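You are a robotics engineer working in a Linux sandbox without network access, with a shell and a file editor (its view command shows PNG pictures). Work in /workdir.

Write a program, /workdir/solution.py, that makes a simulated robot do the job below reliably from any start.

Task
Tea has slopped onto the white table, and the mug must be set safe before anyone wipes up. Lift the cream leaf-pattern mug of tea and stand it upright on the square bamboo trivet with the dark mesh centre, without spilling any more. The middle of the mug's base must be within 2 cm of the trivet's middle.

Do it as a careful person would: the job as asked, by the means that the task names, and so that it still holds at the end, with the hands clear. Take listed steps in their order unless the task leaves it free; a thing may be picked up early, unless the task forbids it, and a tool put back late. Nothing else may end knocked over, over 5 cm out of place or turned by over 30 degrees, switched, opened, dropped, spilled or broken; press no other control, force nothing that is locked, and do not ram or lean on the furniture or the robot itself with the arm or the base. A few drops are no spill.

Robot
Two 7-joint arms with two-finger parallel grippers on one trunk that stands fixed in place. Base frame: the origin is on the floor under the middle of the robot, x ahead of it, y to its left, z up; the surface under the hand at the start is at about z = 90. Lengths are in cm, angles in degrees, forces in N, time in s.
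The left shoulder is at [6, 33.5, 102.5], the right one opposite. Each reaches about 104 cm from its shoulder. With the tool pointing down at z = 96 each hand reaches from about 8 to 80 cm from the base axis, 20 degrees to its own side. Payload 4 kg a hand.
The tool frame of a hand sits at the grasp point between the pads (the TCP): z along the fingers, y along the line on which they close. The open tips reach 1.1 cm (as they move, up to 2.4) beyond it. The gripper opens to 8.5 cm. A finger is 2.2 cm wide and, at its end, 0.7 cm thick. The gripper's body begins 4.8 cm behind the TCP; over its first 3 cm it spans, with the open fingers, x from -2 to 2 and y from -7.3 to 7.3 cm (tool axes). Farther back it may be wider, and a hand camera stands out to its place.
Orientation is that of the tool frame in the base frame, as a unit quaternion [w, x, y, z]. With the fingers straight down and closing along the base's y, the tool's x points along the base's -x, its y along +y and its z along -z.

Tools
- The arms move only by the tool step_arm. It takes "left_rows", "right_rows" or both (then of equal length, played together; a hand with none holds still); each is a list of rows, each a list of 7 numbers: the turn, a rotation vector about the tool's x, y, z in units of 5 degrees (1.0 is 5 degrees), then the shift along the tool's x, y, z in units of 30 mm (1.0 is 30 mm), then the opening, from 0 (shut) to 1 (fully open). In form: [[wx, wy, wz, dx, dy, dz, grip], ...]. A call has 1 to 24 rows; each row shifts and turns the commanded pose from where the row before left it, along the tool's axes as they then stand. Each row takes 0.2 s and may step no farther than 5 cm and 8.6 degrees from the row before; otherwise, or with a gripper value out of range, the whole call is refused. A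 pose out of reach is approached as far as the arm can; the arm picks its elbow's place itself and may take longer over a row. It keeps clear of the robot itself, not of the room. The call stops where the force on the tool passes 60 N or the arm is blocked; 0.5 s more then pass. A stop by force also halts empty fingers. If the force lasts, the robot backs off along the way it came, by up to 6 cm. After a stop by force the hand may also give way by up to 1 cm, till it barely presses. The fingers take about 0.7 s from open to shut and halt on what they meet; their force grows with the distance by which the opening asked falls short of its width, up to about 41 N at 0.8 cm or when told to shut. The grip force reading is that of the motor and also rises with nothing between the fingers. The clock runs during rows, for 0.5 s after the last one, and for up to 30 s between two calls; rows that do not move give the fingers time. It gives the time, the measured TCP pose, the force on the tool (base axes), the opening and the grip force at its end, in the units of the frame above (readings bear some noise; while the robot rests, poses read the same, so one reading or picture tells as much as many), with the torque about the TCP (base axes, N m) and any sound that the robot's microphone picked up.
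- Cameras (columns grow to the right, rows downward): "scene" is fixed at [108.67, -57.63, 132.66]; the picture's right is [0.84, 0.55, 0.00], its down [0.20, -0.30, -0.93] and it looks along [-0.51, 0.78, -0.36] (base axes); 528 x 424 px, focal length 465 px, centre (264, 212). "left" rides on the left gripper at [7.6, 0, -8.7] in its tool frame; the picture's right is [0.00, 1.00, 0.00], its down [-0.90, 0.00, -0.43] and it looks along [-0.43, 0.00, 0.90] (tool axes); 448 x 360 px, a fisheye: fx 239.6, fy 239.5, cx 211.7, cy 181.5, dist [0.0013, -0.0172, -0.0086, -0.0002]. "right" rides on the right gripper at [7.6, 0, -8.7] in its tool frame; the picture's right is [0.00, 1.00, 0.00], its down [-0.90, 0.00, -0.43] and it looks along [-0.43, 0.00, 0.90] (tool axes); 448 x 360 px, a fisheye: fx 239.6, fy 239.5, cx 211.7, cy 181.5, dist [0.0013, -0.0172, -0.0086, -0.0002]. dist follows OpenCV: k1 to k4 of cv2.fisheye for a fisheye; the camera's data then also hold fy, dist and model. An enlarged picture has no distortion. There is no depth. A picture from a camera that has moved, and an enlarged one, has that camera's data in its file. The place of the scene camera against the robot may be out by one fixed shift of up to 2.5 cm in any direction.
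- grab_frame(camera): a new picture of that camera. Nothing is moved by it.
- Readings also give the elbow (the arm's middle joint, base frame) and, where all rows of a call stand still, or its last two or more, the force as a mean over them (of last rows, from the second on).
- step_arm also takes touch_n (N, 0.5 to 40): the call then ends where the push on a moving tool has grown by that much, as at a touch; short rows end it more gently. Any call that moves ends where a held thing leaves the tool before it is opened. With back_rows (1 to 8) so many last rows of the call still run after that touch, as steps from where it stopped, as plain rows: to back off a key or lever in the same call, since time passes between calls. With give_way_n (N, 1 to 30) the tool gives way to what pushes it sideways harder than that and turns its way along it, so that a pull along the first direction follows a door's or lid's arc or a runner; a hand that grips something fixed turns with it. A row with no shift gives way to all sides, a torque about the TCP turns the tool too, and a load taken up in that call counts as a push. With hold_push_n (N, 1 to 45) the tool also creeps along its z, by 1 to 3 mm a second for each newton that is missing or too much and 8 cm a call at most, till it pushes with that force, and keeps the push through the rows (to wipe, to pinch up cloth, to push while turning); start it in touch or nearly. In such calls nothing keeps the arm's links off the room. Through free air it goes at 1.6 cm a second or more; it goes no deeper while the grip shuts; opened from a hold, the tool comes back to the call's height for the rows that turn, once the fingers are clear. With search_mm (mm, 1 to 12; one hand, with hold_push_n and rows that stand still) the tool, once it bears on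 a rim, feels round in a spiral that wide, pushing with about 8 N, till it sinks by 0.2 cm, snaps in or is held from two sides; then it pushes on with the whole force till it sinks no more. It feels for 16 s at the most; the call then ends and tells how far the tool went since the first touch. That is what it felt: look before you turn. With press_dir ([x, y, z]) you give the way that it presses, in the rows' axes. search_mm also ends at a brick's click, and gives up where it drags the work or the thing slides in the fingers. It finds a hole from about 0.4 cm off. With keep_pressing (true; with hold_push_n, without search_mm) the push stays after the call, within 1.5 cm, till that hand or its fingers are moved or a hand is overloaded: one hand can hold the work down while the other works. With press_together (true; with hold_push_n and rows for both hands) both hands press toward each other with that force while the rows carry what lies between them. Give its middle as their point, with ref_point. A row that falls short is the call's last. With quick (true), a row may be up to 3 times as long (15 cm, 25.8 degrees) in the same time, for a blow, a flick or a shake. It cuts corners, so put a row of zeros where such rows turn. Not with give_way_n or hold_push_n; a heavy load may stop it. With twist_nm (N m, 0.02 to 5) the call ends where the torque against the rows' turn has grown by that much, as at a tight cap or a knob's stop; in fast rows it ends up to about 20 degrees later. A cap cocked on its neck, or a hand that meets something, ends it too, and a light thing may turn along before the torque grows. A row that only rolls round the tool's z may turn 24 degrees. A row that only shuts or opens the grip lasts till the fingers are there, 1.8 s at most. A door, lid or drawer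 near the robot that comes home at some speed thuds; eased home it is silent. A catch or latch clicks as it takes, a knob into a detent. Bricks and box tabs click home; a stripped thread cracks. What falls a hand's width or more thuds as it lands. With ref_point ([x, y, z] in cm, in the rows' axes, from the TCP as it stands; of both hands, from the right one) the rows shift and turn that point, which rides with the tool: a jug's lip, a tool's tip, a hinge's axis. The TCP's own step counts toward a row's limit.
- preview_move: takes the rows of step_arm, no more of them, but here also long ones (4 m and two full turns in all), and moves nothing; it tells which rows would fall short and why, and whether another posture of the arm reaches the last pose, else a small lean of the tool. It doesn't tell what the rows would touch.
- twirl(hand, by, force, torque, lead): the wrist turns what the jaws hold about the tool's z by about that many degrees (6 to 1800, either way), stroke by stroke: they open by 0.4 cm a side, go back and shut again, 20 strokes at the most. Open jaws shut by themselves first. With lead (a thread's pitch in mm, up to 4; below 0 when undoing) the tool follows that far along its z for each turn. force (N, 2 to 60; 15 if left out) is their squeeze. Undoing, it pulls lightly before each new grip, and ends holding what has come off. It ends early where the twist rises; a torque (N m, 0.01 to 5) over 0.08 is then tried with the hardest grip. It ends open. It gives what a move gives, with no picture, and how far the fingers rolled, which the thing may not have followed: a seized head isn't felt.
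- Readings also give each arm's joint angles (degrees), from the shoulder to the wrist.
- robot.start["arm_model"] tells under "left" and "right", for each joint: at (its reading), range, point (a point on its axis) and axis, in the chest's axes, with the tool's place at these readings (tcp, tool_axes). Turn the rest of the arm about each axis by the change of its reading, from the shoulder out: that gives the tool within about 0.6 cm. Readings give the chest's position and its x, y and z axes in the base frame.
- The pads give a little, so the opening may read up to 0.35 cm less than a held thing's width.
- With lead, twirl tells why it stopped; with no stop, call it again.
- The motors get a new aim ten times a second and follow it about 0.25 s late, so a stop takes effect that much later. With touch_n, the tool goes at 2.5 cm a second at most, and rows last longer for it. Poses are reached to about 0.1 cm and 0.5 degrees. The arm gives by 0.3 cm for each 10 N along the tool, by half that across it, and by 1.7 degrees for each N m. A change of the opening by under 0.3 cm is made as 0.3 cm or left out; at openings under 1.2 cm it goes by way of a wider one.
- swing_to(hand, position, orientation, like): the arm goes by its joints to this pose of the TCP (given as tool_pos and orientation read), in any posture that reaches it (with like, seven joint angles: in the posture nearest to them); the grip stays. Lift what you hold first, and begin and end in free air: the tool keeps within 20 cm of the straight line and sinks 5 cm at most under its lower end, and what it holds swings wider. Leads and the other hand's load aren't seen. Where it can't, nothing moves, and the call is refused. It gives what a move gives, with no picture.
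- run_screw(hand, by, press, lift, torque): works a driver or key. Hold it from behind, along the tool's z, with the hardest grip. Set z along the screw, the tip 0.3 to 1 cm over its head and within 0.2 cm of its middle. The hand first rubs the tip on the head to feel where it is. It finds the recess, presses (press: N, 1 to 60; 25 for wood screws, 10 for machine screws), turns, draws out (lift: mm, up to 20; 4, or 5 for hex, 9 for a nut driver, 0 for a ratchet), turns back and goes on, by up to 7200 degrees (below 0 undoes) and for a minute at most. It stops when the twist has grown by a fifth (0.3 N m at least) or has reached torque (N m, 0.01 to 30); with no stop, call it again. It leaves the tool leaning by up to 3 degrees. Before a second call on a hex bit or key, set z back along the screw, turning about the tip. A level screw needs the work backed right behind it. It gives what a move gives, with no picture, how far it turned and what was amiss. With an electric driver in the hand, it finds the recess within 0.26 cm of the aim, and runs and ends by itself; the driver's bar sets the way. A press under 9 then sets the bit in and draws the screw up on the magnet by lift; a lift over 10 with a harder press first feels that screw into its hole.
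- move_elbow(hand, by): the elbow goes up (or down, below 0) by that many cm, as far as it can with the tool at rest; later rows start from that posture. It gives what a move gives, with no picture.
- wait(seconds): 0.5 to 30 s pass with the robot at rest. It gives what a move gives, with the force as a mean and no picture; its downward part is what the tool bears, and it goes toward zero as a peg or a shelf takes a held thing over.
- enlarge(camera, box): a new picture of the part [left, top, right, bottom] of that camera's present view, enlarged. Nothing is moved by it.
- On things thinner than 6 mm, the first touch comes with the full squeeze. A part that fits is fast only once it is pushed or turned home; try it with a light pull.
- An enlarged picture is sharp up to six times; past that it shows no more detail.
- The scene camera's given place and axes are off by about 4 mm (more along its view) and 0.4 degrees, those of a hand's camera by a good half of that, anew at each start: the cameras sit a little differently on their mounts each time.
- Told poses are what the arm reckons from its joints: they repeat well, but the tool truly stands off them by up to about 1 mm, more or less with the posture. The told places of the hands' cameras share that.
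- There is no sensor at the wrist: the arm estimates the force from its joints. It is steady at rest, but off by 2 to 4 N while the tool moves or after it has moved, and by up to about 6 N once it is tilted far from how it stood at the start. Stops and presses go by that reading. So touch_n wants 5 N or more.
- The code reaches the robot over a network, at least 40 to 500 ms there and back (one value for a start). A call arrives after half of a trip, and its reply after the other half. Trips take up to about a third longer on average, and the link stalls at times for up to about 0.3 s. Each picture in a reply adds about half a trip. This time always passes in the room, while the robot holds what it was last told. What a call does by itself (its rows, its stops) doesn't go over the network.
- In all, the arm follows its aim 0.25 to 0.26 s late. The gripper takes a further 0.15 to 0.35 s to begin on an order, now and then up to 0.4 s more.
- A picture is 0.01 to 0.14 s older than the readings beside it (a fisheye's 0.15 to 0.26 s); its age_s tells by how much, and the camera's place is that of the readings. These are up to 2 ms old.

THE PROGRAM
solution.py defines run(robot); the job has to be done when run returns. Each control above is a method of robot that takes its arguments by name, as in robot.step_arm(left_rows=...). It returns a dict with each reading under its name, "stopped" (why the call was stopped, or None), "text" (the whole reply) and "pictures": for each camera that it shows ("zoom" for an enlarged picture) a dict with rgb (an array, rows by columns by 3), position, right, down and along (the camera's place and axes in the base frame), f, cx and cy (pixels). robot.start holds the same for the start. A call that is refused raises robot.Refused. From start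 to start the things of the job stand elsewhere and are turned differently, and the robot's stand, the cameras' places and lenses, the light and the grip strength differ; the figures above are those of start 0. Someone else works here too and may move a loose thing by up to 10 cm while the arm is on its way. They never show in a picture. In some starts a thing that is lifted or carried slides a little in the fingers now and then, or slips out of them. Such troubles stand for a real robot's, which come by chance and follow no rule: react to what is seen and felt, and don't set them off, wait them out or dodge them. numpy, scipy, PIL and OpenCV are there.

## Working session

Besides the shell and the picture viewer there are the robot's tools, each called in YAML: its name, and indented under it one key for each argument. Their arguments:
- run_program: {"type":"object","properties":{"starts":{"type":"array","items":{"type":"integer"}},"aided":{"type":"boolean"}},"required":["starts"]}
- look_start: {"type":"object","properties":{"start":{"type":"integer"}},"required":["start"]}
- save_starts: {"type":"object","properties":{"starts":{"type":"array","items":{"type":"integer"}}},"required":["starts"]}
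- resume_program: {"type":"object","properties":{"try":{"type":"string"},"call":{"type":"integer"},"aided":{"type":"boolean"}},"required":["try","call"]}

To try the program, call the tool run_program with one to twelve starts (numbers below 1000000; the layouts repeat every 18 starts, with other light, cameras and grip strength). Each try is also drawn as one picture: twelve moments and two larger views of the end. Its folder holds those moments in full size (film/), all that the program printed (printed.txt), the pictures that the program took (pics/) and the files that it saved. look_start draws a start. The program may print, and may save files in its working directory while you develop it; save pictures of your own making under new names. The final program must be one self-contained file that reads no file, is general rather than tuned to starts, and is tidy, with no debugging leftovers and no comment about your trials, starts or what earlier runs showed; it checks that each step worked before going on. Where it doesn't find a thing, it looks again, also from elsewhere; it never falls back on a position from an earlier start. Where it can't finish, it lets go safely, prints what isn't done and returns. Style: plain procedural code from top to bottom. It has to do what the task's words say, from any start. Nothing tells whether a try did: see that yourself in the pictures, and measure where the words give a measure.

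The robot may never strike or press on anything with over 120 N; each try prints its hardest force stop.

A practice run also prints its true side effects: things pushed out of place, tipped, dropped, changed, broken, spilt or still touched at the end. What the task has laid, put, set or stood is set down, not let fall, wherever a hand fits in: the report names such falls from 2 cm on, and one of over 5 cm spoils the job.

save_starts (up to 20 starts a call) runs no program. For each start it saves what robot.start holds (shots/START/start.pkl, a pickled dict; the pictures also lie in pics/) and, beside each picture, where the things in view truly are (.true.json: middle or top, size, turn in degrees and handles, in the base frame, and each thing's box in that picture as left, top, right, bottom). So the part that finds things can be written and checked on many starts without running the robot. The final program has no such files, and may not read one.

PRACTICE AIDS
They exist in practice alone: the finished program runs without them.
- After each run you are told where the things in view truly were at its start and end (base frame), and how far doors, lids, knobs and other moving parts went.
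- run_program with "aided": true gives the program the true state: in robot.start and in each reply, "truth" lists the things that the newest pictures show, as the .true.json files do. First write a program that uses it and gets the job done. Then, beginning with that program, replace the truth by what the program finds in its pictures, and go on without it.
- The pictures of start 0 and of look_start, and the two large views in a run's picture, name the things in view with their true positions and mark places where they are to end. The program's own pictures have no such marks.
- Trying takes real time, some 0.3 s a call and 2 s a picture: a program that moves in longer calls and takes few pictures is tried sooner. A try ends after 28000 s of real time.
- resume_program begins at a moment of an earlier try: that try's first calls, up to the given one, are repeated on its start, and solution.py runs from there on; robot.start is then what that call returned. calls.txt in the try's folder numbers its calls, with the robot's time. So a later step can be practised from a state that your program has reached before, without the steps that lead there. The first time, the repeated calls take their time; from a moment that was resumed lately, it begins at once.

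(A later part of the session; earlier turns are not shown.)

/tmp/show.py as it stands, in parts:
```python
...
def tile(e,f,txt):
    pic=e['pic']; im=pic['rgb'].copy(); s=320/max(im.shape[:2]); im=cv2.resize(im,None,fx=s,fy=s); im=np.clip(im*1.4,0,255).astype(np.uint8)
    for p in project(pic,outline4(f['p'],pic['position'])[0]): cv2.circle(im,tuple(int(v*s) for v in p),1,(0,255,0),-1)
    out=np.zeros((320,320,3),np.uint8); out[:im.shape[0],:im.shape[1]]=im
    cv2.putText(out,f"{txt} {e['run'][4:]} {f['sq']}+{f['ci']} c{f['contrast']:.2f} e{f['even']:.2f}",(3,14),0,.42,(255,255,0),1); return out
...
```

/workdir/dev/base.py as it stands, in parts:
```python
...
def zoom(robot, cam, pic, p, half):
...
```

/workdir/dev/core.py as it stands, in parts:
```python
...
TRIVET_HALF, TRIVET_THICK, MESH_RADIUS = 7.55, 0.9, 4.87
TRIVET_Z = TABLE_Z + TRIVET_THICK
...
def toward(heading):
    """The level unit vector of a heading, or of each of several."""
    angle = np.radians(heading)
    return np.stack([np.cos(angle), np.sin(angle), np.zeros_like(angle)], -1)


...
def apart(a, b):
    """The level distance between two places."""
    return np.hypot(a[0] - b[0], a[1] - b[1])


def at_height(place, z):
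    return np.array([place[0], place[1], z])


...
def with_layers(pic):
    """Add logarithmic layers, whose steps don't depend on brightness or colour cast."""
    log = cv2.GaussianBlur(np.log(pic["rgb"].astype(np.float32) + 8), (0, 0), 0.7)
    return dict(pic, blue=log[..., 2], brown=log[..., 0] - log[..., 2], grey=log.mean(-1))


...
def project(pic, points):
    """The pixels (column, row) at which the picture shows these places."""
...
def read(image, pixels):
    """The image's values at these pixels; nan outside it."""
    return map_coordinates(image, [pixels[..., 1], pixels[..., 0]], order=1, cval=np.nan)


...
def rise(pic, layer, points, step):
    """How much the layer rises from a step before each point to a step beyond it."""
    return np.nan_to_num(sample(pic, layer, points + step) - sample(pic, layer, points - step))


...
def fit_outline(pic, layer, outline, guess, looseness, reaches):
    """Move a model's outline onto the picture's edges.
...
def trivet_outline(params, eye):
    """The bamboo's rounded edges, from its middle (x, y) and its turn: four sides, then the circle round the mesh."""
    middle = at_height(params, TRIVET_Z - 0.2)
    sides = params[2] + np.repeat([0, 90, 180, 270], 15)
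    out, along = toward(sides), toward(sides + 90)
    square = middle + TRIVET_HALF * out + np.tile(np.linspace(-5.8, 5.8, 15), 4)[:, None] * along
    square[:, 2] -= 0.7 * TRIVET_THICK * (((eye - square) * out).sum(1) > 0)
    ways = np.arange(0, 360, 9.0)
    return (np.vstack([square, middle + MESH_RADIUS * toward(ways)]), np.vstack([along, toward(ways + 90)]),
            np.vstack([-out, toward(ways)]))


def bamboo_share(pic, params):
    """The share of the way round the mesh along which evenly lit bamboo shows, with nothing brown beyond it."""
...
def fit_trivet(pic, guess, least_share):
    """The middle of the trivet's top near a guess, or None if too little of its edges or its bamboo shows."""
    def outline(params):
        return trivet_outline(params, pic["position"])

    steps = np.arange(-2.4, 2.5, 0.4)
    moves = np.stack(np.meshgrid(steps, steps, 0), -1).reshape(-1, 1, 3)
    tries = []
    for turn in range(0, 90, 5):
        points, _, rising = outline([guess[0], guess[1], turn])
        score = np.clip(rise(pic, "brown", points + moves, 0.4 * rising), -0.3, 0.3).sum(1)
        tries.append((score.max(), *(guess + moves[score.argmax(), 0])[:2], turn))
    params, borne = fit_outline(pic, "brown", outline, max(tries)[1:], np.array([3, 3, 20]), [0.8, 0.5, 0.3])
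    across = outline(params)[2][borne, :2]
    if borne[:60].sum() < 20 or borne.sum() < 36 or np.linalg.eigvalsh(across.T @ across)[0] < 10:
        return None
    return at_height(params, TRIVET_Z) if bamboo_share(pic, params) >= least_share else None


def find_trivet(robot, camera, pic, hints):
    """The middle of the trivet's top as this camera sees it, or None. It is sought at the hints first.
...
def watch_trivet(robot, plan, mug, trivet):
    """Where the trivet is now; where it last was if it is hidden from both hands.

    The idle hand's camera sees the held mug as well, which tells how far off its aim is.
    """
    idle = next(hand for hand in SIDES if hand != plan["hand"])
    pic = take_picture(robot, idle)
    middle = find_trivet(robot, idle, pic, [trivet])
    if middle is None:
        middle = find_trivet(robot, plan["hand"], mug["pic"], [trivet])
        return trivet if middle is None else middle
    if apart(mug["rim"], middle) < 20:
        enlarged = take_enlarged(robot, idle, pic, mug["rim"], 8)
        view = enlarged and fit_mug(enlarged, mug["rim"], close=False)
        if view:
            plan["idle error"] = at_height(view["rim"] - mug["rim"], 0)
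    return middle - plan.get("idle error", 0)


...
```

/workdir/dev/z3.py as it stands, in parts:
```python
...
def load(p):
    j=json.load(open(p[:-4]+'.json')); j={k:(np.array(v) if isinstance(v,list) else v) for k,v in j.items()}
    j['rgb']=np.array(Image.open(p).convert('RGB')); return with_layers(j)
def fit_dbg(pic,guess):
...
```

View /workdir/dev/z3.png

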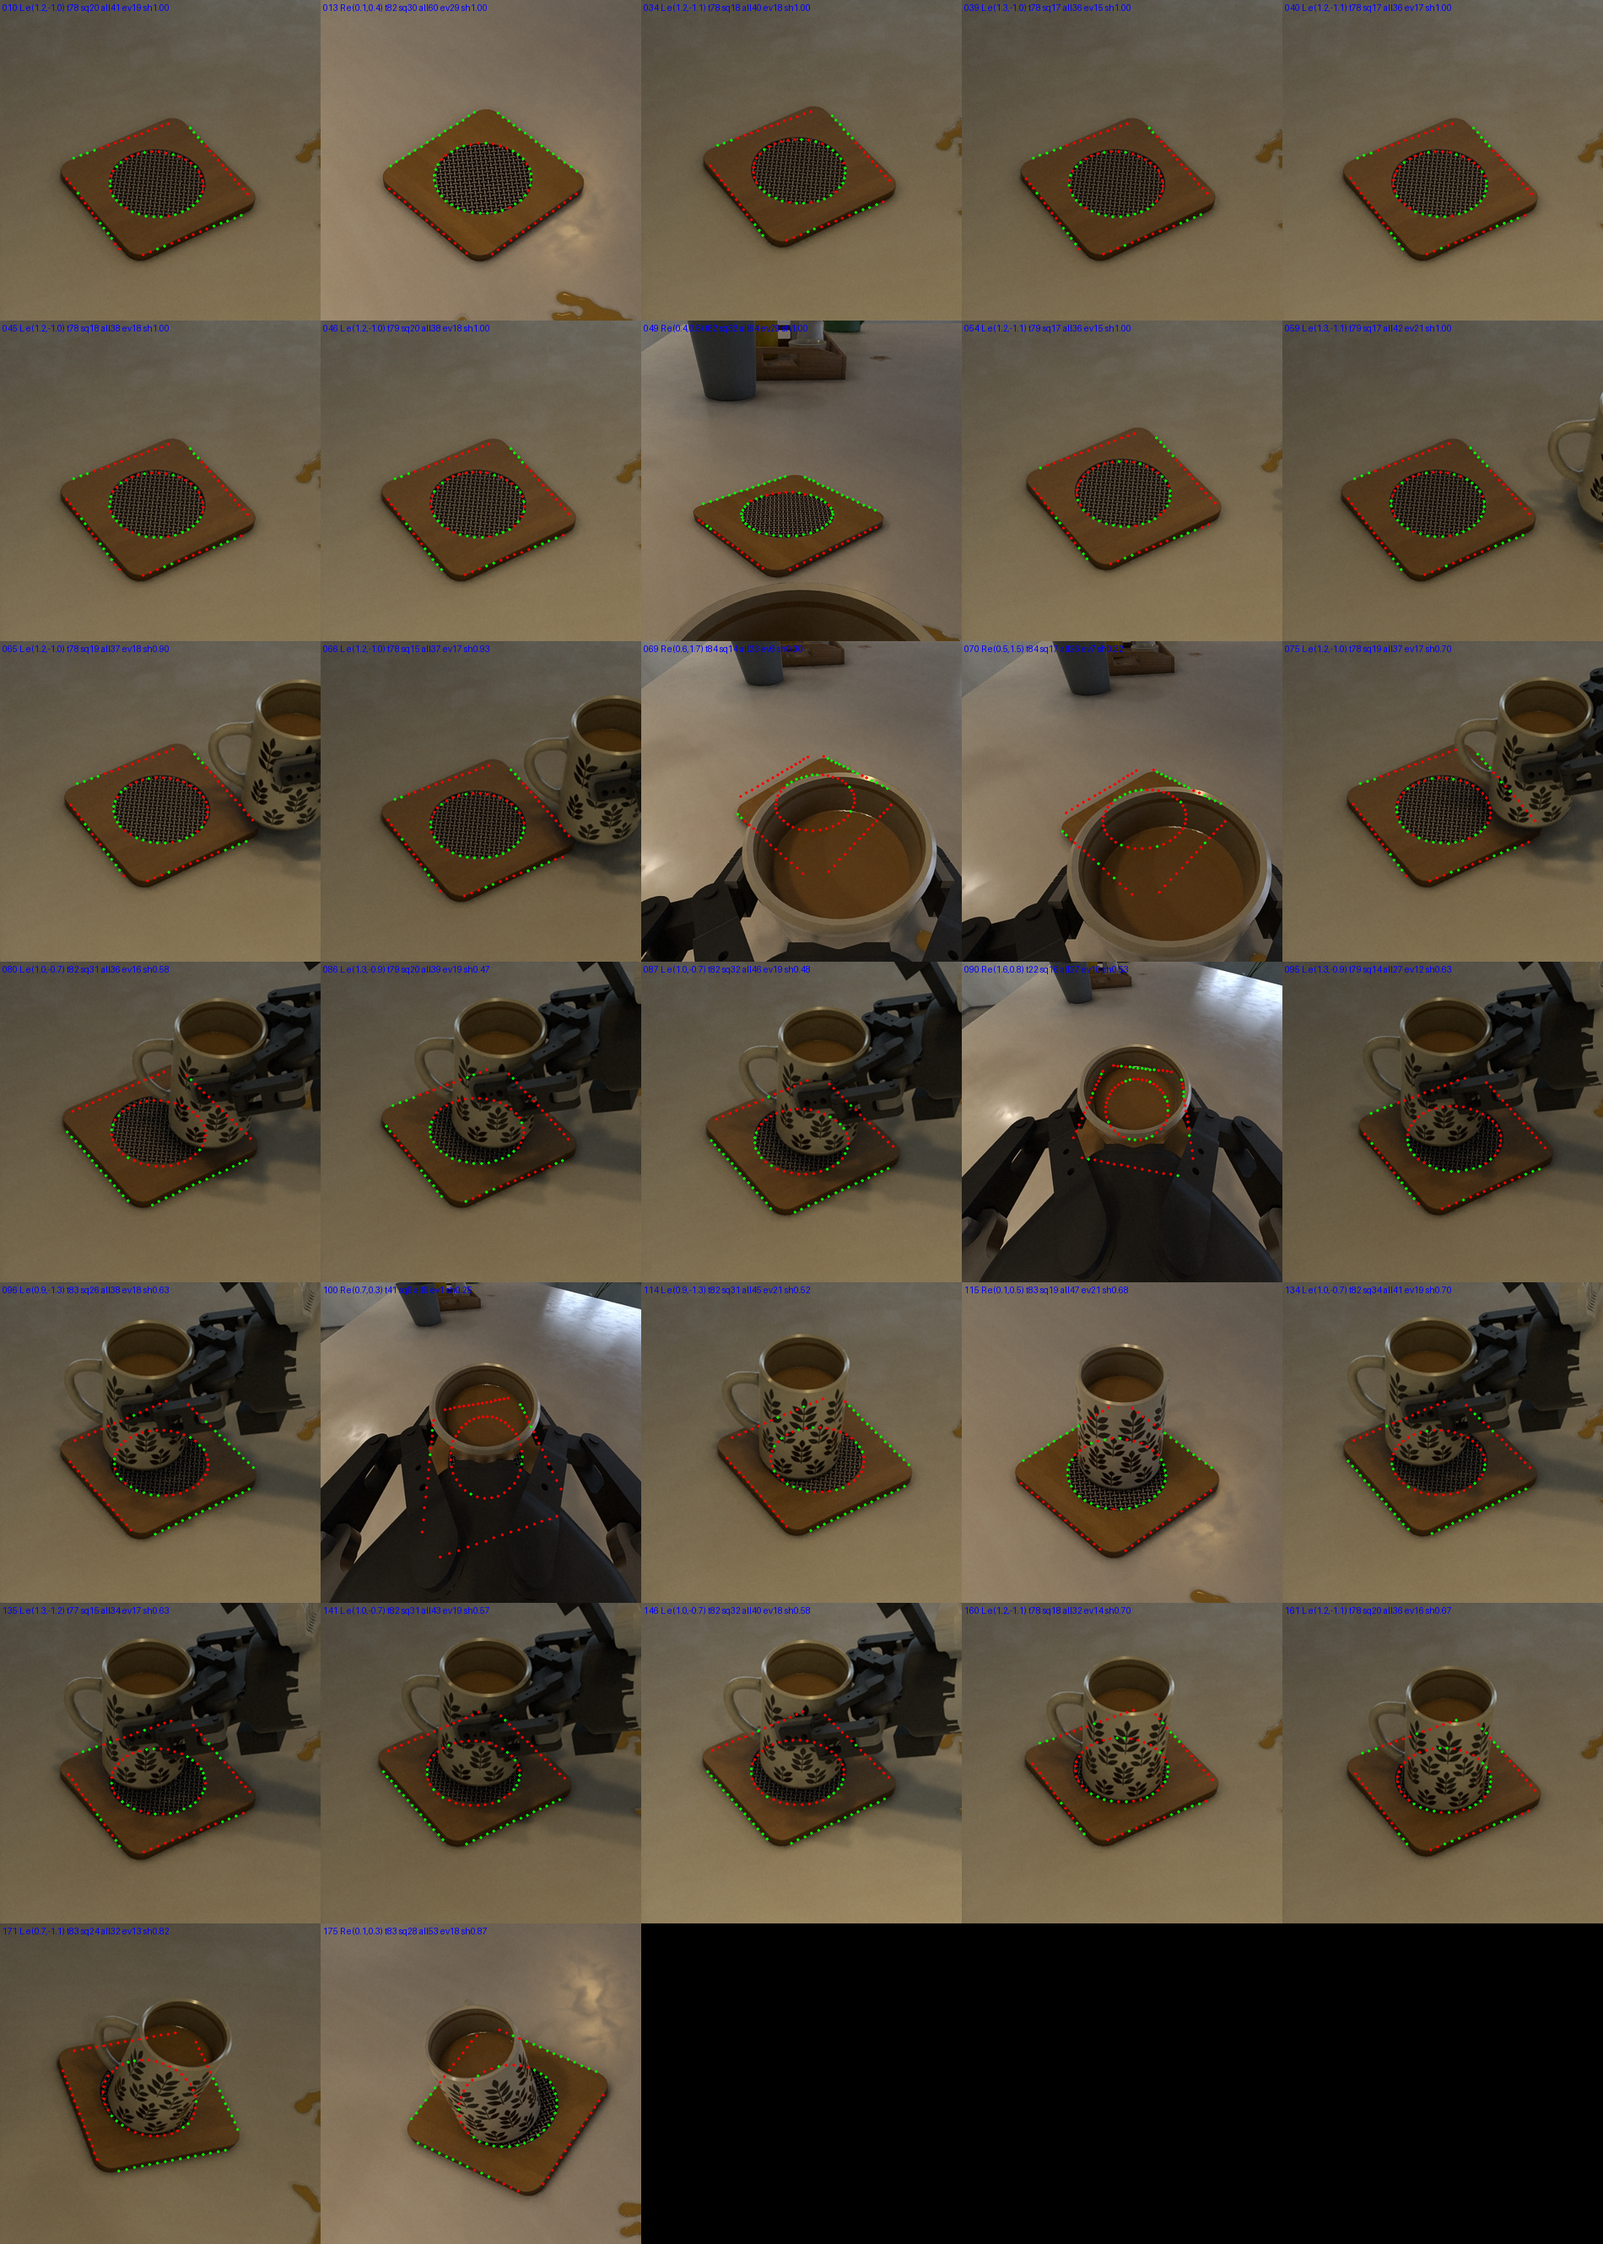

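```bash
cd /workdir; python3 - <<'EOF'
import pickle,glob,json,collections
seen=collections.defaultdict(list)
for f in sorted(glob.glob('runs/0[23]*/log.pkl')):
    L=pickle.load(open(f,'rb'))
    got={}
    for name,kw,r in L:
        for t in r.get('truth',[]):
            if 'trivet' in t['name'] or 'leaf' in t['name']:
                got.setdefault((t['name'],'top' in t),t)
    n=int(f.split('start')[1].split('/')[0])
    if n==900003: print(got)
    seen[str(sorted((k,v.get('size')) for k,v in got.items() if k[1] or 'leaf' in k[0]))].append(n)
for k,v in seen.items(): print(k,v)
EOF
cat runs/031_start900003/pics/010_zoom.json | tr -d ' \n'; echo; cat runs/031_start900003/pics/006_left.json | tr -d ' \n'; echo; cat dev/trieval.py | head -40; cat dev/triset.py | head -40
```

```text
{('leaf pattern mug', False): {'name': 'leaf pattern mug', 'centre': [58.9, -32.1, 94.7], 'size': [12.2, 8.0, 9.4], 'yaw': 57.0, 'tilt': 0, 'foot_top_z': [90.0, 99.4]}, ('bamboo trivet', True): {'name': 'bamboo trivet', 'top': [88.1, -5.0, 90.9], 'size': [12.0, 12.0], 'yaw': 168.0}, ('bamboo trivet', False): {'name': 'bamboo trivet', 'centre': [88.2, -4.9, 90.4], 'size': [15.3, 15.3, 0.9], 'yaw': 172.0, 'tilt': 0, 'foot_top_z': [90.0, 90.9]}}
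[(('bamboo trivet', True), [12.0, 12.0]), (('leaf pattern mug', False), [12.2, 8.0, 9.4])] [273, 285, 286, 287, 293, 299, 301, 303, 251, 305, 309, 311, 317, 319, 321, 425, 425, 443, 445, 449, 461, 463, 425, 425, 425, 443, 445, 449, 461, 463, 900003]
{"position":[38.59,44.1,146.52],"right":[-0.6409,-0.7677,-0.0019],"down":[-0.6972,0.5831,-0.4171],"along":[0.3213,-0.266,-0.9088],"f":1076.4,"cx":138.4,"cy":809.5,"age_s":0.186}
{"position":[38.59,44.09,146.52],"right":[-0.6409,-0.7677,-0.0019],"down":[-0.6971,0.5831,-0.4171],"along":[0.3213,-0.266,-0.9088],"f":239.6,"cx":211.7,"cy":181.5,"fy":239.5,"dist":[0.0013,-0.0172,-0.0086,-0.0002],"model":"fisheye","age_s":0.196}
import pickle,sys,numpy as np,cv2
sys.path.insert(0,'/workdir/dev')
from core import *
from multiprocessing import Pool
P,N=pickle.load(open('/tmp/tri.pkl','rb'))
def outline4(params, eye):
    middle = at_height(params, TRIVET_Z - 0.2)
    sides = params[2] + np.repeat([0, 90, 180, 270], 15)
    out, along = toward(sides), toward(sides + 90)
    square = middle + TRIVET_HALF * out + np.tile(np.linspace(-5.8, 5.8, 15), 4)[:, None] * along
    square[:, 2] -= params[3] * (((eye - square) * out).sum(1) > 0)
    ways = np.arange(0, 360, 9.0)
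    return (np.vstack([square, middle + MESH_RADIUS * toward(ways)]), np.vstack([along, toward(ways + 90)]), np.vstack([-out, toward(ways)]))
def fit(pic,guess,loose,d0):
    outline=lambda p: outline4(p,pic['position'])
    steps = np.arange(-2.4, 2.5, 0.4)
    moves = np.stack(np.meshgrid(steps, steps, 0), -1).reshape(-1, 1, 3)
    tries = []
    for turn in range(0, 90, 5):
        points, _, rising = outline([guess[0], guess[1], turn,d0])
        score = np.clip(rise(pic, "brown", points + moves, 0.4 * rising), -0.3, 0.3).sum(1)
        tries.append((score.max(), *(guess + moves[score.argmax(), 0])[:2], turn,d0))
    params, borne = fit_outline(pic, "brown", outline, max(tries)[1:], np.array([3, 3, 20, loose]), [0.8, 0.5, 0.3])
    across = outline(params)[2][borne, :2]
    mid=at_height(params,TRIVET_Z)
    ways=np.arange(0,360,6.0); w=toward(ways+params[2]); edge=TRIVET_HALF/np.abs(toward(ways)).max(1)
    inner=mid+((np.minimum(edge,9)+MESH_RADIUS)/2)[:,None]*w; outer=mid+(edge+2)[:,None]*w
    bi,bo=sample(pic,'brown',inner),sample(pic,'brown',outer); gi=sample(pic,'grey',inner)
    contrast=np.mean(bi-bo>0.25)
    ref=np.nanmedian(np.where(bi-bo>0.25,bi,np.nan)) if contrast>0 else 0; refg=np.nanmedian(np.where(bi-bo>0.25,gi,np.nan)) if contrast>0 else 0
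    even=np.mean((bi-bo>0.25)&(np.abs(gi-refg)<0.2))
    return dict(p=params,sq=borne[:60].sum(),ci=borne[60:].sum(),eig=np.linalg.eigvalsh(across.T@across)[0],contrast=contrast,even=even)
def one(a):
    kind,i=a; e=(P if kind=='P' else N)[i]; pic=with_layers(e['pic']); rng=np.random.default_rng(i); out=[]
    for k in range(1 if kind=='P' else 3):
        g=(e['true'] if kind=='P' else e['c'])+np.r_[rng.uniform(-1,1,2)*(1.2 if kind=='P' else 3),0]
        out.append((kind,i,g,fit(pic,g,1e-4,0.63),fit(pic,g,0.4,0.4)))
    return out
if __name__=='__main__':
    with Pool(2) as p: R=sum(p.map(one,[('P',i) for i in range(len(P))]+[('N',i) for i in range(len(N))],10),[])
import pickle,sys,glob,numpy as np
sys.path.insert(0,'/workdir/dev')
from core import *
from rep import tmug,ttri
from tri import center
rng=np.random.default_rng(0)
P=[];N=[]
for d in sorted(glob.glob('/workdir/runs/*')):
    if not glob.glob(d+'/log.pkl') or int(d.split('/')[-1][:3])<8: continue
    L=pickle.load(open(d+'/log.pkl','rb')); g=m=None; t=0; p=[]; n=[]; incarry=False
    for name,kw,r in L:
        g=ttri(r) if ttri(r) is not None else g; m=tmug(r) or m; t=r.get('t',t)
        if name=='>carry': incarry=True
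        if name=='<carry': incarry=False
        if name=='enlarge' and g is not None:
            z=r['pictures']['zoom']; c=center(z,TRIVET_Z)
            half=z['rgb'].shape[1]/2/z['f']*np.linalg.norm(c-z['position'])
            e=dict(run=d.split('/')[-1],t=t,cam=kw['camera'],pic={k:v for k,v in z.items()},true=g,c=c,mug=m and m['rim'],carry=incarry)
            if apart(c,g)<4.5 and half>11: p.append(e)
            elif apart(c,g)>6: n.append(e)
    near=[e for e in p if e['mug'] is not None and apart(e['mug'],e['true'])<14]; far=[e for e in p if not any(e is x for x in near)]
    pick=lambda a,k:[a[i] for i in rng.permutation(len(a))[:k]]
    big='425' in d
    P+=pick(near,20 if big else 5)+pick(far,6 if big else 2); N+=n if '025_' in d or big else pick(n,2)
pickle.dump((P,N),open('/tmp/tri.pkl','wb')); print(len(P),len(N))
```

```bash
cd /workdir; cat > dev/z4.py <<'EOF'
import sys; sys.path.insert(0,'/workdir/dev')
from z3 import *
d='runs/031_start900003'; tri=np.array([88.1,-4.95,90.9]); tiles=[]
for n in ('010','013'):
    pic=load(f'{d}/pics/{n}_zoom.png')
    params,borne,ev,share,pts=fit_dbg(pic,tri)
    for fixed in (params,np.array([params[0]+0.0,params[1],82.0])):
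        pts=trivet_outline(fixed,pic['position'])[0]
        for layer in ('rgb','brown'):
            a=pic[layer]
            if layer=='brown': a=np.repeat(np.clip((a-a.min())/(a.max()-a.min())*255,0,255).astype(np.uint8)[...,None],3,2)
            else: a=np.clip(a*1.7,0,255).astype(np.uint8)
            c=project(pic,at_height(params,90.9)); h=140
            im=Image.fromarray(a).transform((480,480),Image.EXTENT,(c[0]+.5-h,c[1]+.5-h,c[0]+.5+h,c[1]+.5+h),Image.BICUBIC); dr=ImageDraw.Draw(im)
            for q in project(pic,pts):
                q=(q-c+h)*480/2/h; dr.ellipse([q[0]-1,q[1]-1,q[0]+1,q[1]+1],fill='lime')
            tiles.append(im)
sheet=Image.new('RGB',(480*4,960))
for i,t in enumerate(tiles): sheet.paste(t,(i%4*480,i//4*480))
sheet.save('dev/z4.png'); print(pic['rgb'].shape)
EOF
python3 dev/z4.py
```

```text
(448, 448, 3)
```

View /workdir/dev/z4.png

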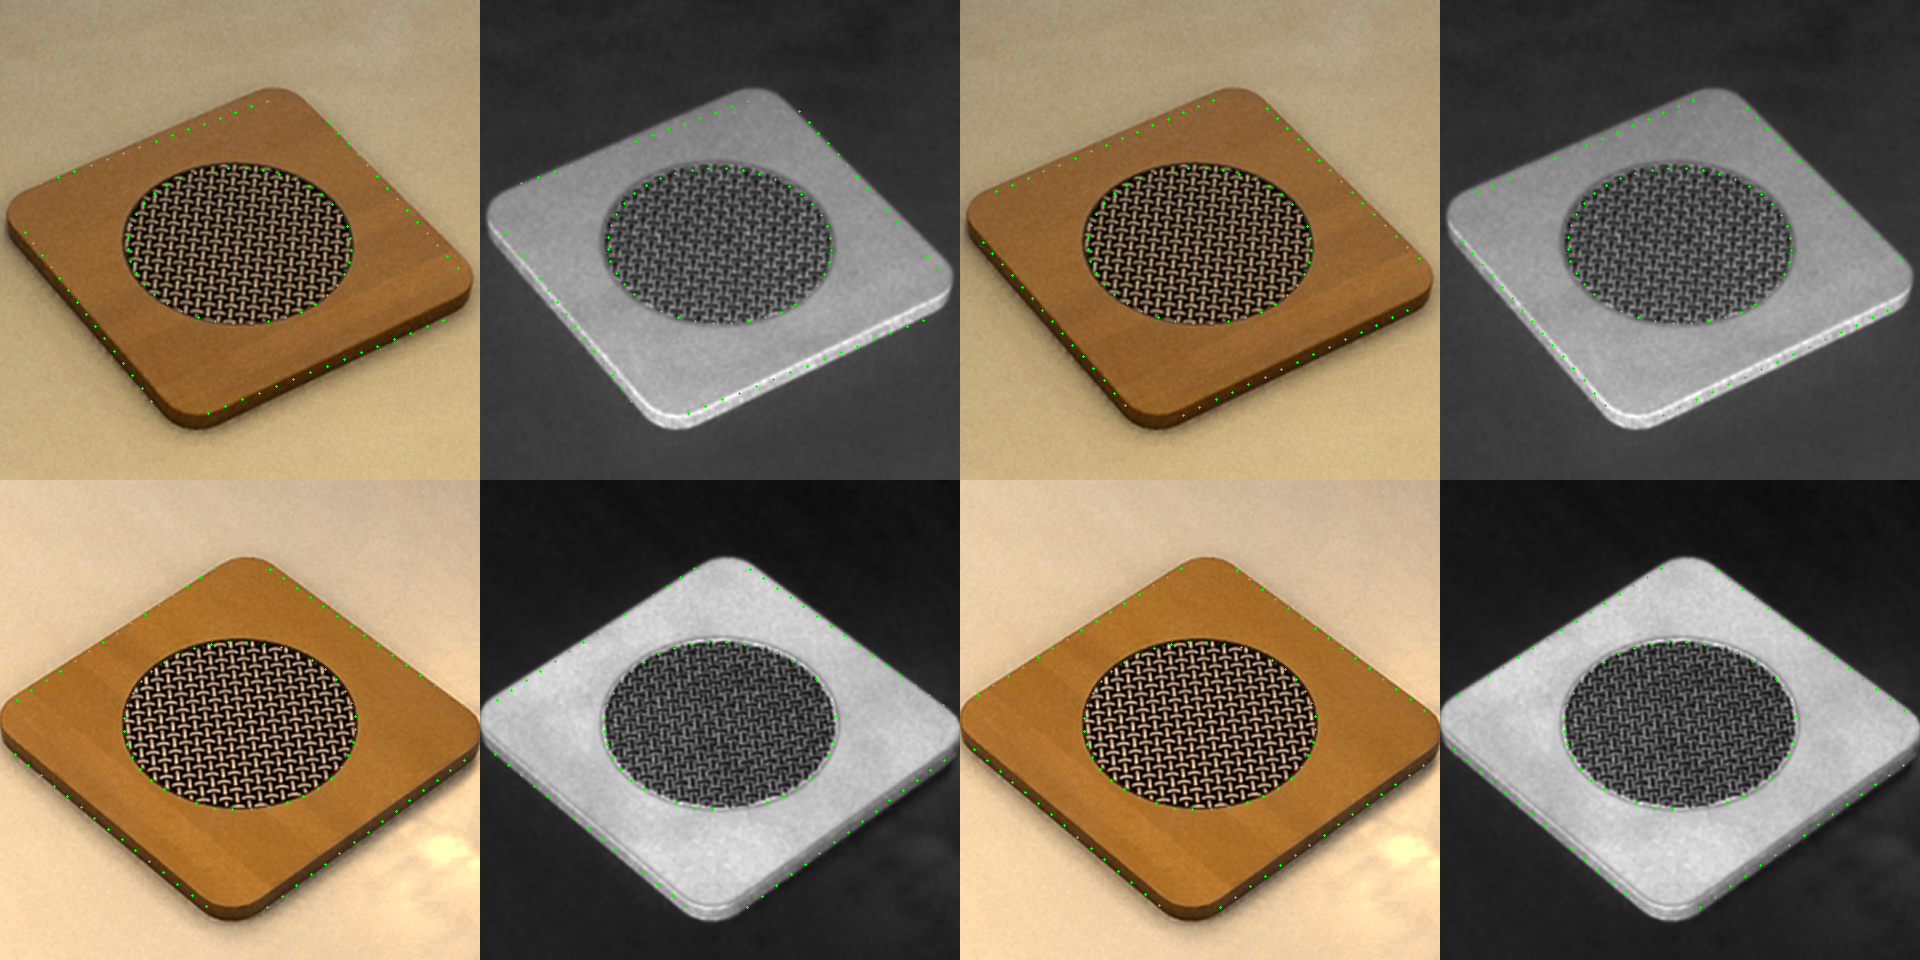

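```bash
cd /workdir; ls -la /tmp/tri.pkl; cat > dev/z5.py <<'EOF'
import sys; sys.path.insert(0,'/workdir/dev')
from z3 import *
d='runs/031_start900003'; tri=np.array([88.1,-4.95,90.9])
from tri import center
for p in sorted(glob.glob(d+'/pics/*zoom.png')):
    pic=load(p); n=int(p[-12:-9])
    if not 60<n<116: continue
    h,w=pic['grey'].shape
    # the spot that was asked for lies in the middle of the picture
    ray=pic['along']+pic['right']*(w/2-pic['cx'])/pic['f']+pic['down']*(h/2-pic['cy'])/pic['f']
    spot=pic['position']+ray*(90.9-pic['position'][2])/ray[2]
    cam='L' if pic['position'][1]>10 else 'R'
    res=[]
    for g in ([spot] if apart(spot,tri)>5 or cam=='L' else [spot]+[tri+[x,y,0] for x in(-.3,0,.3) for y in (.5,.8)]):
        m=fit_trivet(pic,g,0.25); res.append('-' if m is None else str(np.round((m-tri)[:2],1)))
    print(n,cam,np.round((spot-tri)[:2],1),' '.join(res))
EOF
python3 dev/z5.py
```

```text
-rw-r--r-- 1 agent agent 453239615 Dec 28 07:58 /tmp/tri.pkl
65 L [ 2.0 -1.6] [ 1.1 -1.1]
66 L [ 3.5 -3.5] -
67 L [-24.1 -18.3] -
68 L [-18.2  -7.1] -
69 R [-0.9  2.7] - - - - - - -
70 R [0.7 5.3] -
75 L [ 2.0 -1.6] -
76 L [  6.1 -21.1] -
80 L [ 1.9 -1.8] [ 1.0 -0.7]
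81 L [  9.2 -17.6] -
86 L [ 1.8 -1.9] -
87 L [ 3.0 -2.5] [ 1.0 -0.7]
88 L [-23.8 -18.8] -
89 L [-17.6  -7.7] -
90 R [-1.8  1.2] - [1.5 1.0] - - - - [1.5 1.0]
95 L [ 3.7 -1.5] -
96 L [ 2.9 -3.0] -
97 L [-23.8 -18.8] -
98 L [-11.4 -30.6] -
100 R [1.0 1.4] - - - - - - -
112 L [11.8 -8.6] -
113 R [12.0  4.6] -
114 L [ 3.6 -1.5] [ 1.1 -1.1]
115 R [3.6 2.6] [0.2 0.5] - [0.1 0.5] - [0.1 0.4] - [0.2 0.5]
```

```bash
cd /workdir; cat > dev/trieval2.py <<'EOF'
import pickle,sys,glob,numpy as np,cv2
sys.path.insert(0,'/workdir/dev')
from core import *
from z3 import load
from multiprocessing import Pool
P,N=pickle.load(open('/tmp/tri.pkl','rb'))
tri=np.array([88.1,-4.95,90.9])
for n in (10,13,34,39,40,45,46,49,54,59,65,66,75,80,86,87,95,96,114,115,134,135,141,146,160,161,171,175):
    pic=load(f'/workdir/runs/031_start900003/pics/{n:03d}_zoom.png')
    P.append(dict(run='900003',pic={k:v for k,v in pic.items() if k not in('blue','brown','grey')},true=tri,mug=None,carry=False,t=n,cam='?'))
def outline4(params, eye):
    middle = at_height(params, TRIVET_Z - 0.2)
    sides = params[2] + np.repeat([0, 90, 180, 270], 15)
    out, along = toward(sides), toward(sides + 90)
    square = middle + params[3]*TRIVET_HALF * out + np.tile(np.linspace(-5.8, 5.8, 15), 4)[:, None] * along
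    square[:, 2] -= 0.7*TRIVET_THICK * (((eye - square) * out).sum(1) > 0)
    ways = np.arange(0, 360, 9.0)
    return (np.vstack([square, middle + params[3]*MESH_RADIUS * toward(ways)]), np.vstack([along, toward(ways + 90)]), np.vstack([-out, toward(ways)]))
LO=[1e-6,0.001,0.003]
def fit(pic,guess):
    outline=lambda p: outline4(p,pic['position'])
    steps = np.arange(-2.4, 2.5, 0.4)
    moves = np.stack(np.meshgrid(steps, steps, 0), -1).reshape(-1, 1, 3)
    tries = []
    for turn in range(0, 90, 5):
        points, _, rising = outline([guess[0], guess[1], turn,1])
        score = np.clip(rise(pic, "brown", points + moves, 0.4 * rising), -0.3, 0.3).sum(1)
        tries.append((score.max(), *(guess + moves[score.argmax(), 0])[:2], turn,1))
    res=[]
    for loose in LO:
        params, borne = fit_outline(pic, "brown", outline, max(tries)[1:], np.array([3, 3, 20, loose]), [0.8, 0.5, 0.3])
        across = outline(params)[2][borne, :2]
        res.append(dict(p=params,sq=borne[:60].sum(),all=borne.sum(),eig=np.linalg.eigvalsh(across.T@across)[0],share=bamboo_share(pic,params)))
    return res
def one(a):
    kind,i=a; e=(P if kind=='P' else N)[i]; pic=with_layers(e['pic']); rng=np.random.default_rng(i); out=[]
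    for k in range(1 if kind=='P' else 2):
        g=(e['true'] if kind=='P' else e['c'])+np.r_[rng.uniform(-1,1,2)*(1.2 if kind=='P' else 3),0]
        out.append(dict(kind=kind,run=e['run'],t=e['t'],cam=e['cam'],true=e['true'],mug=e['mug'],eye=pic['position'],carry=e['carry'],res=fit(pic,g)))
    return out
if __name__=='__main__':
    with Pool(2) as p: R=sum(p.map(one,[('P',i) for i in range(len(P))]+[('N',i) for i in range(len(N))],10),[])
    pickle.dump(R,open('/tmp/tri2.pkl','wb')); print(len(R))
EOF
time timeout 560 python3 dev/trieval2.py
```

```text
1078
real	1m38.166s
user	3m9.398s
sys	0m0.967s
```

```bash
cd /workdir; cat > dev/trirep2.py <<'EOF'
import pickle,sys,numpy as np
sys.path.insert(0,'/workdir/dev')
from core import apart
R=pickle.load(open('/tmp/tri2.pkl','rb'))
P=[r for r in R if r['kind']=='P']; N=[r for r in R if r['kind']=='N']
lookout=[r for r in P if r['eye'][2]>125]; low=[r for r in P if r['eye'][2]<=125]
print(len(lookout),len(low),len(N))
for sq,al in ((20,36),(22,40),(24,44)):
  for k in range(3):
    ok=lambda r,s=0.25:(lambda f:f['sq']>=sq and f['all']>=al and f['eig']>=10 and f['share']>=s)(r['res'][k])
    e=np.array([apart(r['res'][k]['p'],r['true']) for r in lookout if ok(r)])
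    sc=np.array([r['res'][k]['p'][3] for r in lookout if ok(r)])
    b=[r for r in lookout if r['run']=='900003']
    print(sq,al,k,'lookout pass %.3f'%np.mean([ok(r) for r in lookout]),'900003 %.2f'%np.mean([ok(r) for r in b]),'err med %.2f max %.2f'%(np.median(e),e.max()),'scale',np.round(np.percentile(sc,[0,5,50,95,100]),3),
      'borne p5',np.percentile([r['res'][k]['all'] for r in lookout],[1,5,50]),'FP hint',sum(ok(r) for r in N),'FP fresh',sum(ok(r,.6) for r in N))
k=2
ok=lambda r,s=0.25:(lambda f:f['sq']>=20 and f['all']>=36 and f['eig']>=10 and f['share']>=s)(r['res'][k])
print('low views')
for r in sorted(low,key=lambda r:-1 if r['mug'] is None else apart(r['mug'],r['true'])):
    f=r['res'][k]; print(r['run'],r['t'],'d %.0f'%(-1 if r['mug'] is None else apart(r['mug'],r['true'])),ok(r),'err %.1f'%apart(f['p'],r['true']),f['sq'],f['all'],'%.3f'%f['p'][3],'%.2f'%f['share'])
print('FP')
for r in N:
    if ok(r): f=r['res'][k]; print(r['run'],r['t'],r['cam'],np.round(f['p'],2),'true',r['true'][:2],'mug',np.round(r['mug'][:2],1),f['sq'],f['all'],'%.2f'%f['share'],'eye z %.0f'%r['eye'][2])
EOF
python3 dev/trirep2.py | cut -c1-200
```

```text
473 9 596
20 36 0 lookout pass 0.892 900003 0.52 err med 0.48 max 1.65 scale [1. 1. 1. 1. 1.] borne p5 [25.  34.6 52. ] FP hint 6 FP fresh 4
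20 36 1 lookout pass 0.882 900003 0.56 err med 0.48 max 1.65 scale [0.999 1.    1.    1.001 1.002] borne p5 [25. 34. 52.] FP hint 5 FP fresh 4
20 36 2 lookout pass 0.926 900003 0.85 err med 0.47 max 2.11 scale [0.99  0.999 1.005 1.013 1.017] borne p5 [26. 35. 60.] FP hint 7 FP fresh 4
22 40 0 lookout pass 0.841 900003 0.37 err med 0.47 max 1.65 scale [1. 1. 1. 1. 1.] borne p5 [25.  34.6 52. ] FP hint 4 FP fresh 4
22 40 1 lookout pass 0.825 900003 0.37 err med 0.47 max 1.65 scale [0.999 1.    1.    1.001 1.002] borne p5 [25. 34. 52.] FP hint 4 FP fresh 4
22 40 2 lookout pass 0.875 900003 0.63 err med 0.47 max 2.10 scale [0.99  0.999 1.005 1.013 1.017] borne p5 [26. 35. 60.] FP hint 4 FP fresh 4
24 44 0 lookout pass 0.702 900003 0.07 err med 0.46 max 1.65 scale [1. 1. 1. 1. 1.] borne p5 [25.  34.6 52. ] FP hint 4 FP fresh 4
24 44 1 lookout pass 0.725 900003 0.11 err med 0.46 max 1.65 scale [0.999 1.    1.001 1.001 1.002] borne p5 [25. 34. 52.] FP hint 4 FP fresh 4
24 44 2 lookout pass 0.786 900003 0.22 err med 0.45 max 2.05 scale [0.99  0.999 1.006 1.013 1.017] borne p5 [26. 35. 60.] FP hint 4 FP fresh 4
low views
900003 49 d -1 True err 0.7 32 64 0.999 1.00
019_start257 269.4 d 0 False err 3.9 17 31 0.999 0.52
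020_start286 165.6 d 0 False err 2.0 14 21 1.000 0.30
014_start136 125.4 d 1 False err 3.1 16 27 1.001 0.38
011_start129 109.8 d 1 False err 1.7 13 15 1.001 0.38
014_start172 81.5 d 4 False err 1.9 16 25 1.001 0.40
019_start283 165.0 d 10 False err 0.7 22 33 1.000 0.35
019_start265 233.5 d 11 False err 0.3 8 19 1.002 0.15
019_start283 160.4 d 14 True err 0.6 24 42 1.001 0.57
FP
014_start136 148.2 right [74.77  8.91 49.88  1.  ] true [72.2  5.7] mug [71.7  5.9] 25 36 0.52 eye z 146
018_start247 19.8 right [76.64 24.46 54.65  1.  ] true [76.6 23.8] mug [ 72.7 -20.3] 45 83 1.00 eye z 146
020_start285 340.5 left [93.5   6.24 48.99  1.  ] true [93.8  5.8] mug [86.2 -0. ] 22 36 0.28 eye z 109
025_start425 36.5 right [73.19 17.49 43.88  1.  ] true [73.5 17.4] mug [ 86.5 -23.4] 45 81 0.72 eye z 149
025_start461 16.6 right [73.62 17.61 43.37  0.99] true [73.5 17.4] mug [ 86.5 -23.4] 45 75 1.00 eye z 147
025_start461 16.6 right [73.65 17.63 43.41  0.99] true [73.5 17.4] mug [ 86.5 -23.4] 45 75 1.00 eye z 147
025_start461 23.2 left [71.25 71.21 -0.32  1.  ] true [73.5 17.4] mug [ 86.5 -23.4] 26 37 0.28 eye z 149
```

```bash
cd /workdir; sed -i 's/^LO=.*/LO=[0.006,0.012,0.03]/' dev/trieval2.py; timeout 560 python3 dev/trieval2.py; sed -i 's/for sq,al in .*/for sq,al in ((20,36),(22,40),(24,44),(26,40)):/; s/^k=2/k=1/' dev/trirep2.py; python3 dev/trirep2.py | cut -c1-200
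```

```text
1078
473 9 596
20 36 0 lookout pass 0.953 900003 1.00 err med 0.49 max 1.76 scale [0.973 0.996 1.011 1.03  1.04 ] borne p5 [23.72 38.2  66.  ] FP hint 6 FP fresh 4
20 36 1 lookout pass 0.951 900003 1.00 err med 0.49 max 1.74 scale [0.971 0.995 1.012 1.036 1.043] borne p5 [26.  38.8 66. ] FP hint 9 FP fresh 4
20 36 2 lookout pass 0.953 900003 1.00 err med 0.50 max 1.71 scale [0.97  0.994 1.013 1.038 1.044] borne p5 [27. 39. 66.] FP hint 10 FP fresh 4
22 40 0 lookout pass 0.939 900003 0.96 err med 0.49 max 1.76 scale [0.973 0.996 1.011 1.03  1.04 ] borne p5 [23.72 38.2  66.  ] FP hint 5 FP fresh 4
22 40 1 lookout pass 0.947 900003 1.00 err med 0.49 max 1.74 scale [0.971 0.995 1.012 1.036 1.043] borne p5 [26.  38.8 66. ] FP hint 4 FP fresh 4
22 40 2 lookout pass 0.945 900003 1.00 err med 0.50 max 1.71 scale [0.97  0.995 1.013 1.038 1.044] borne p5 [27. 39. 66.] FP hint 5 FP fresh 4
24 44 0 lookout pass 0.911 900003 0.85 err med 0.48 max 1.76 scale [0.973 0.997 1.011 1.03  1.04 ] borne p5 [23.72 38.2  66.  ] FP hint 4 FP fresh 4
24 44 1 lookout pass 0.932 900003 1.00 err med 0.49 max 1.74 scale [0.971 0.998 1.013 1.036 1.043] borne p5 [26.  38.8 66. ] FP hint 4 FP fresh 4
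24 44 2 lookout pass 0.934 900003 1.00 err med 0.49 max 1.71 scale [0.97  0.997 1.013 1.038 1.044] borne p5 [27. 39. 66.] FP hint 4 FP fresh 4
26 40 0 lookout pass 0.932 900003 0.93 err med 0.49 max 1.76 scale [0.973 0.996 1.011 1.03  1.04 ] borne p5 [23.72 38.2  66.  ] FP hint 5 FP fresh 4
26 40 1 lookout pass 0.945 900003 1.00 err med 0.49 max 1.74 scale [0.971 0.995 1.012 1.036 1.043] borne p5 [26.  38.8 66. ] FP hint 4 FP fresh 4
26 40 2 lookout pass 0.943 900003 1.00 err med 0.49 max 1.71 scale [0.97  0.995 1.013 1.038 1.044] borne p5 [27. 39. 66.] FP hint 5 FP fresh 4
low views
900003 49 d -1 True err 0.4 60 76 1.027 1.00
019_start257 269.4 d 0 False err 3.8 17 32 0.990 0.55
020_start286 165.6 d 0 False err 1.9 17 22 1.022 0.37
014_start136 125.4 d 1 False err 3.0 15 27 1.013 0.42
011_start129 109.8 d 1 False err 1.7 12 15 0.992 0.33
014_start172 81.5 d 4 False err 2.0 22 32 1.011 0.40
019_start283 165.0 d 10 False err 0.7 23 33 0.997 0.33
019_start265 233.5 d 11 False err 0.4 10 22 1.006 0.15
019_start283 160.4 d 14 True err 0.5 33 51 1.017 0.58
FP
018_start247 19.8 right [76.64 24.46 54.63  1.  ] true [76.6 23.8] mug [ 72.7 -20.3] 45 83 1.00 eye z 146
024_start425 121.1 left [77.9  13.63 43.62  1.02] true [73.5 17.4] mug [74.3 15.3] 29 37 0.38 eye z 147
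025_start425 36.5 right [73.19 17.49 43.88  1.  ] true [73.5 17.4] mug [ 86.5 -23.4] 45 80 0.72 eye z 149
025_start443 11.6 left [70.81 69.92  0.15  0.98] true [73.5 17.4] mug [ 86.5 -23.4] 25 36 0.38 eye z 147
025_start443 11.6 left [70.98 69.67 83.37  1.01] true [73.5 17.4] mug [ 86.5 -23.4] 20 36 0.35 eye z 147
025_start449 48.6 left [92.64 25.66 13.35  1.01] true [86.8 24.5] mug [71.4  6. ] 26 36 0.37 eye z 149
025_start461 16.6 right [73.64 17.63 43.36  0.99] true [73.5 17.4] mug [ 86.5 -23.4] 45 74 1.00 eye z 147
025_start461 16.6 right [73.67 17.64 43.34  0.99] true [73.5 17.4] mug [ 86.5 -23.4] 45 75 1.00 eye z 147
025_start461 23.2 left [71.21 71.18 -0.29  1.  ] true [73.5 17.4] mug [ 86.5 -23.4] 25 36 0.28 eye z 149
```

```bash
cd /workdir; python3 - <<'EOF'
p='dev/core.py'; s=open(p).read()
def rep(a,b):
    global s
    assert s.count(a)==1,a
    s=s.replace(a,b)
rep('''    """The bamboo's rounded edges, from its middle (x, y) and its turn: four sides, then the circle round the mesh."""
    middle = at_height(params, TRIVET_Z - 0.2)
''','''    """The bamboo's rounded edges: four sides, then the circle round the mesh.

    The parameters are its middle (x, y), its turn, and a scale, since a camera that is aimed off misjudges distance.
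    """
    middle, half, radius = at_height(params, TRIVET_Z - 0.2), params[3] * TRIVET_HALF, params[3] * MESH_RADIUS
''')
rep("square = middle + TRIVET_HALF * out +","square = middle + half * out +")
rep("middle + MESH_RADIUS * toward(ways)]","middle + radius * toward(ways)]")
rep("outline([guess[0], guess[1], turn])","outline([guess[0], guess[1], turn, 1])")
rep('''[:2], turn))
    params, borne = fit_outline(pic, "brown", outline, max(tries)[1:], np.array([3, 3, 20]), [0.8, 0.5, 0.3])''',
'''[:2], turn, 1))
    params, borne = fit_outline(pic, "brown", outline, max(tries)[1:], np.array([3, 3, 20, 0.012]), [0.8, 0.5, 0.3])''')
rep("borne[:60].sum() < 20 or borne.sum() < 36","borne[:60].sum() < 24 or borne.sum() < 42")
rep('''    The idle hand's camera sees the held mug as well, which tells how far off its aim is.
    """''','''    The idle hand's camera sees the held mug as well, which tells how far off its aim is. From the working
    hand's camera the mug hides a trivet that is near.
    """''')
rep('''    if middle is None:
        middle = find_trivet(robot, plan["hand"], mug["pic"], [trivet])
        return trivet if middle is None else middle
''','''    if middle is None:
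        if apart(mug["rim"], trivet) > 12:
            middle = find_trivet(robot, plan["hand"], mug["pic"], [trivet])
        return trivet if middle is None else middle
''')
open(p,'w').write(s)
EOF
awk 'length>120' dev/core.py; diff dev/final_v3.py dev/core.py; cat dev/core.py dev/tail.py > solution.py
```

```text
271,272c271,275
<     """The bamboo's rounded edges, from its middle (x, y) and its turn: four sides, then the circle round the mesh."""
<     middle = at_height(params, TRIVET_Z - 0.2)
---
>     """The bamboo's rounded edges: four sides, then the circle round the mesh.
> 
>     The parameters are its middle (x, y), its turn, and a scale, since a camera that is aimed off misjudges distance.
>     """
>     middle, half, radius = at_height(params, TRIVET_Z - 0.2), params[3] * TRIVET_HALF, params[3] * MESH_RADIUS
275c278
<     square = middle + TRIVET_HALF * out + np.tile(np.linspace(-5.8, 5.8, 15), 4)[:, None] * along
---
>     square = middle + half * out + np.tile(np.linspace(-5.8, 5.8, 15), 4)[:, None] * along
278c281
<     return (np.vstack([square, middle + MESH_RADIUS * toward(ways)]), np.vstack([along, toward(ways + 90)]),
---
>     return (np.vstack([square, middle + radius * toward(ways)]), np.vstack([along, toward(ways + 90)]),
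301c304
<         points, _, rising = outline([guess[0], guess[1], turn])
---
>         points, _, rising = outline([guess[0], guess[1], turn, 1])
303,304c306,307
<         tries.append((score.max(), *(guess + moves[score.argmax(), 0])[:2], turn))
<     params, borne = fit_outline(pic, "brown", outline, max(tries)[1:], np.array([3, 3, 20]), [0.8, 0.5, 0.3])
---
>         tries.append((score.max(), *(guess + moves[score.argmax(), 0])[:2], turn, 1))
>     params, borne = fit_outline(pic, "brown", outline, max(tries)[1:], np.array([3, 3, 20, 0.012]), [0.8, 0.5, 0.3])
306c309
<     if borne[:60].sum() < 20 or borne.sum() < 36 or np.linalg.eigvalsh(across.T @ across)[0] < 10:
---
>     if borne[:60].sum() < 24 or borne.sum() < 42 or np.linalg.eigvalsh(across.T @ across)[0] < 10:
576c579,580
<     The idle hand's camera sees the held mug as well, which tells how far off its aim is.
---
>     The idle hand's camera sees the held mug as well, which tells how far off its aim is. From the working
>     hand's camera the mug hides a trivet that is near.
582c586,587
<         middle = find_trivet(robot, plan["hand"], mug["pic"], [trivet])
---
>         if apart(mug["rim"], trivet) > 12:
>             middle = find_trivet(robot, plan["hand"], mug["pic"], [trivet])
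```

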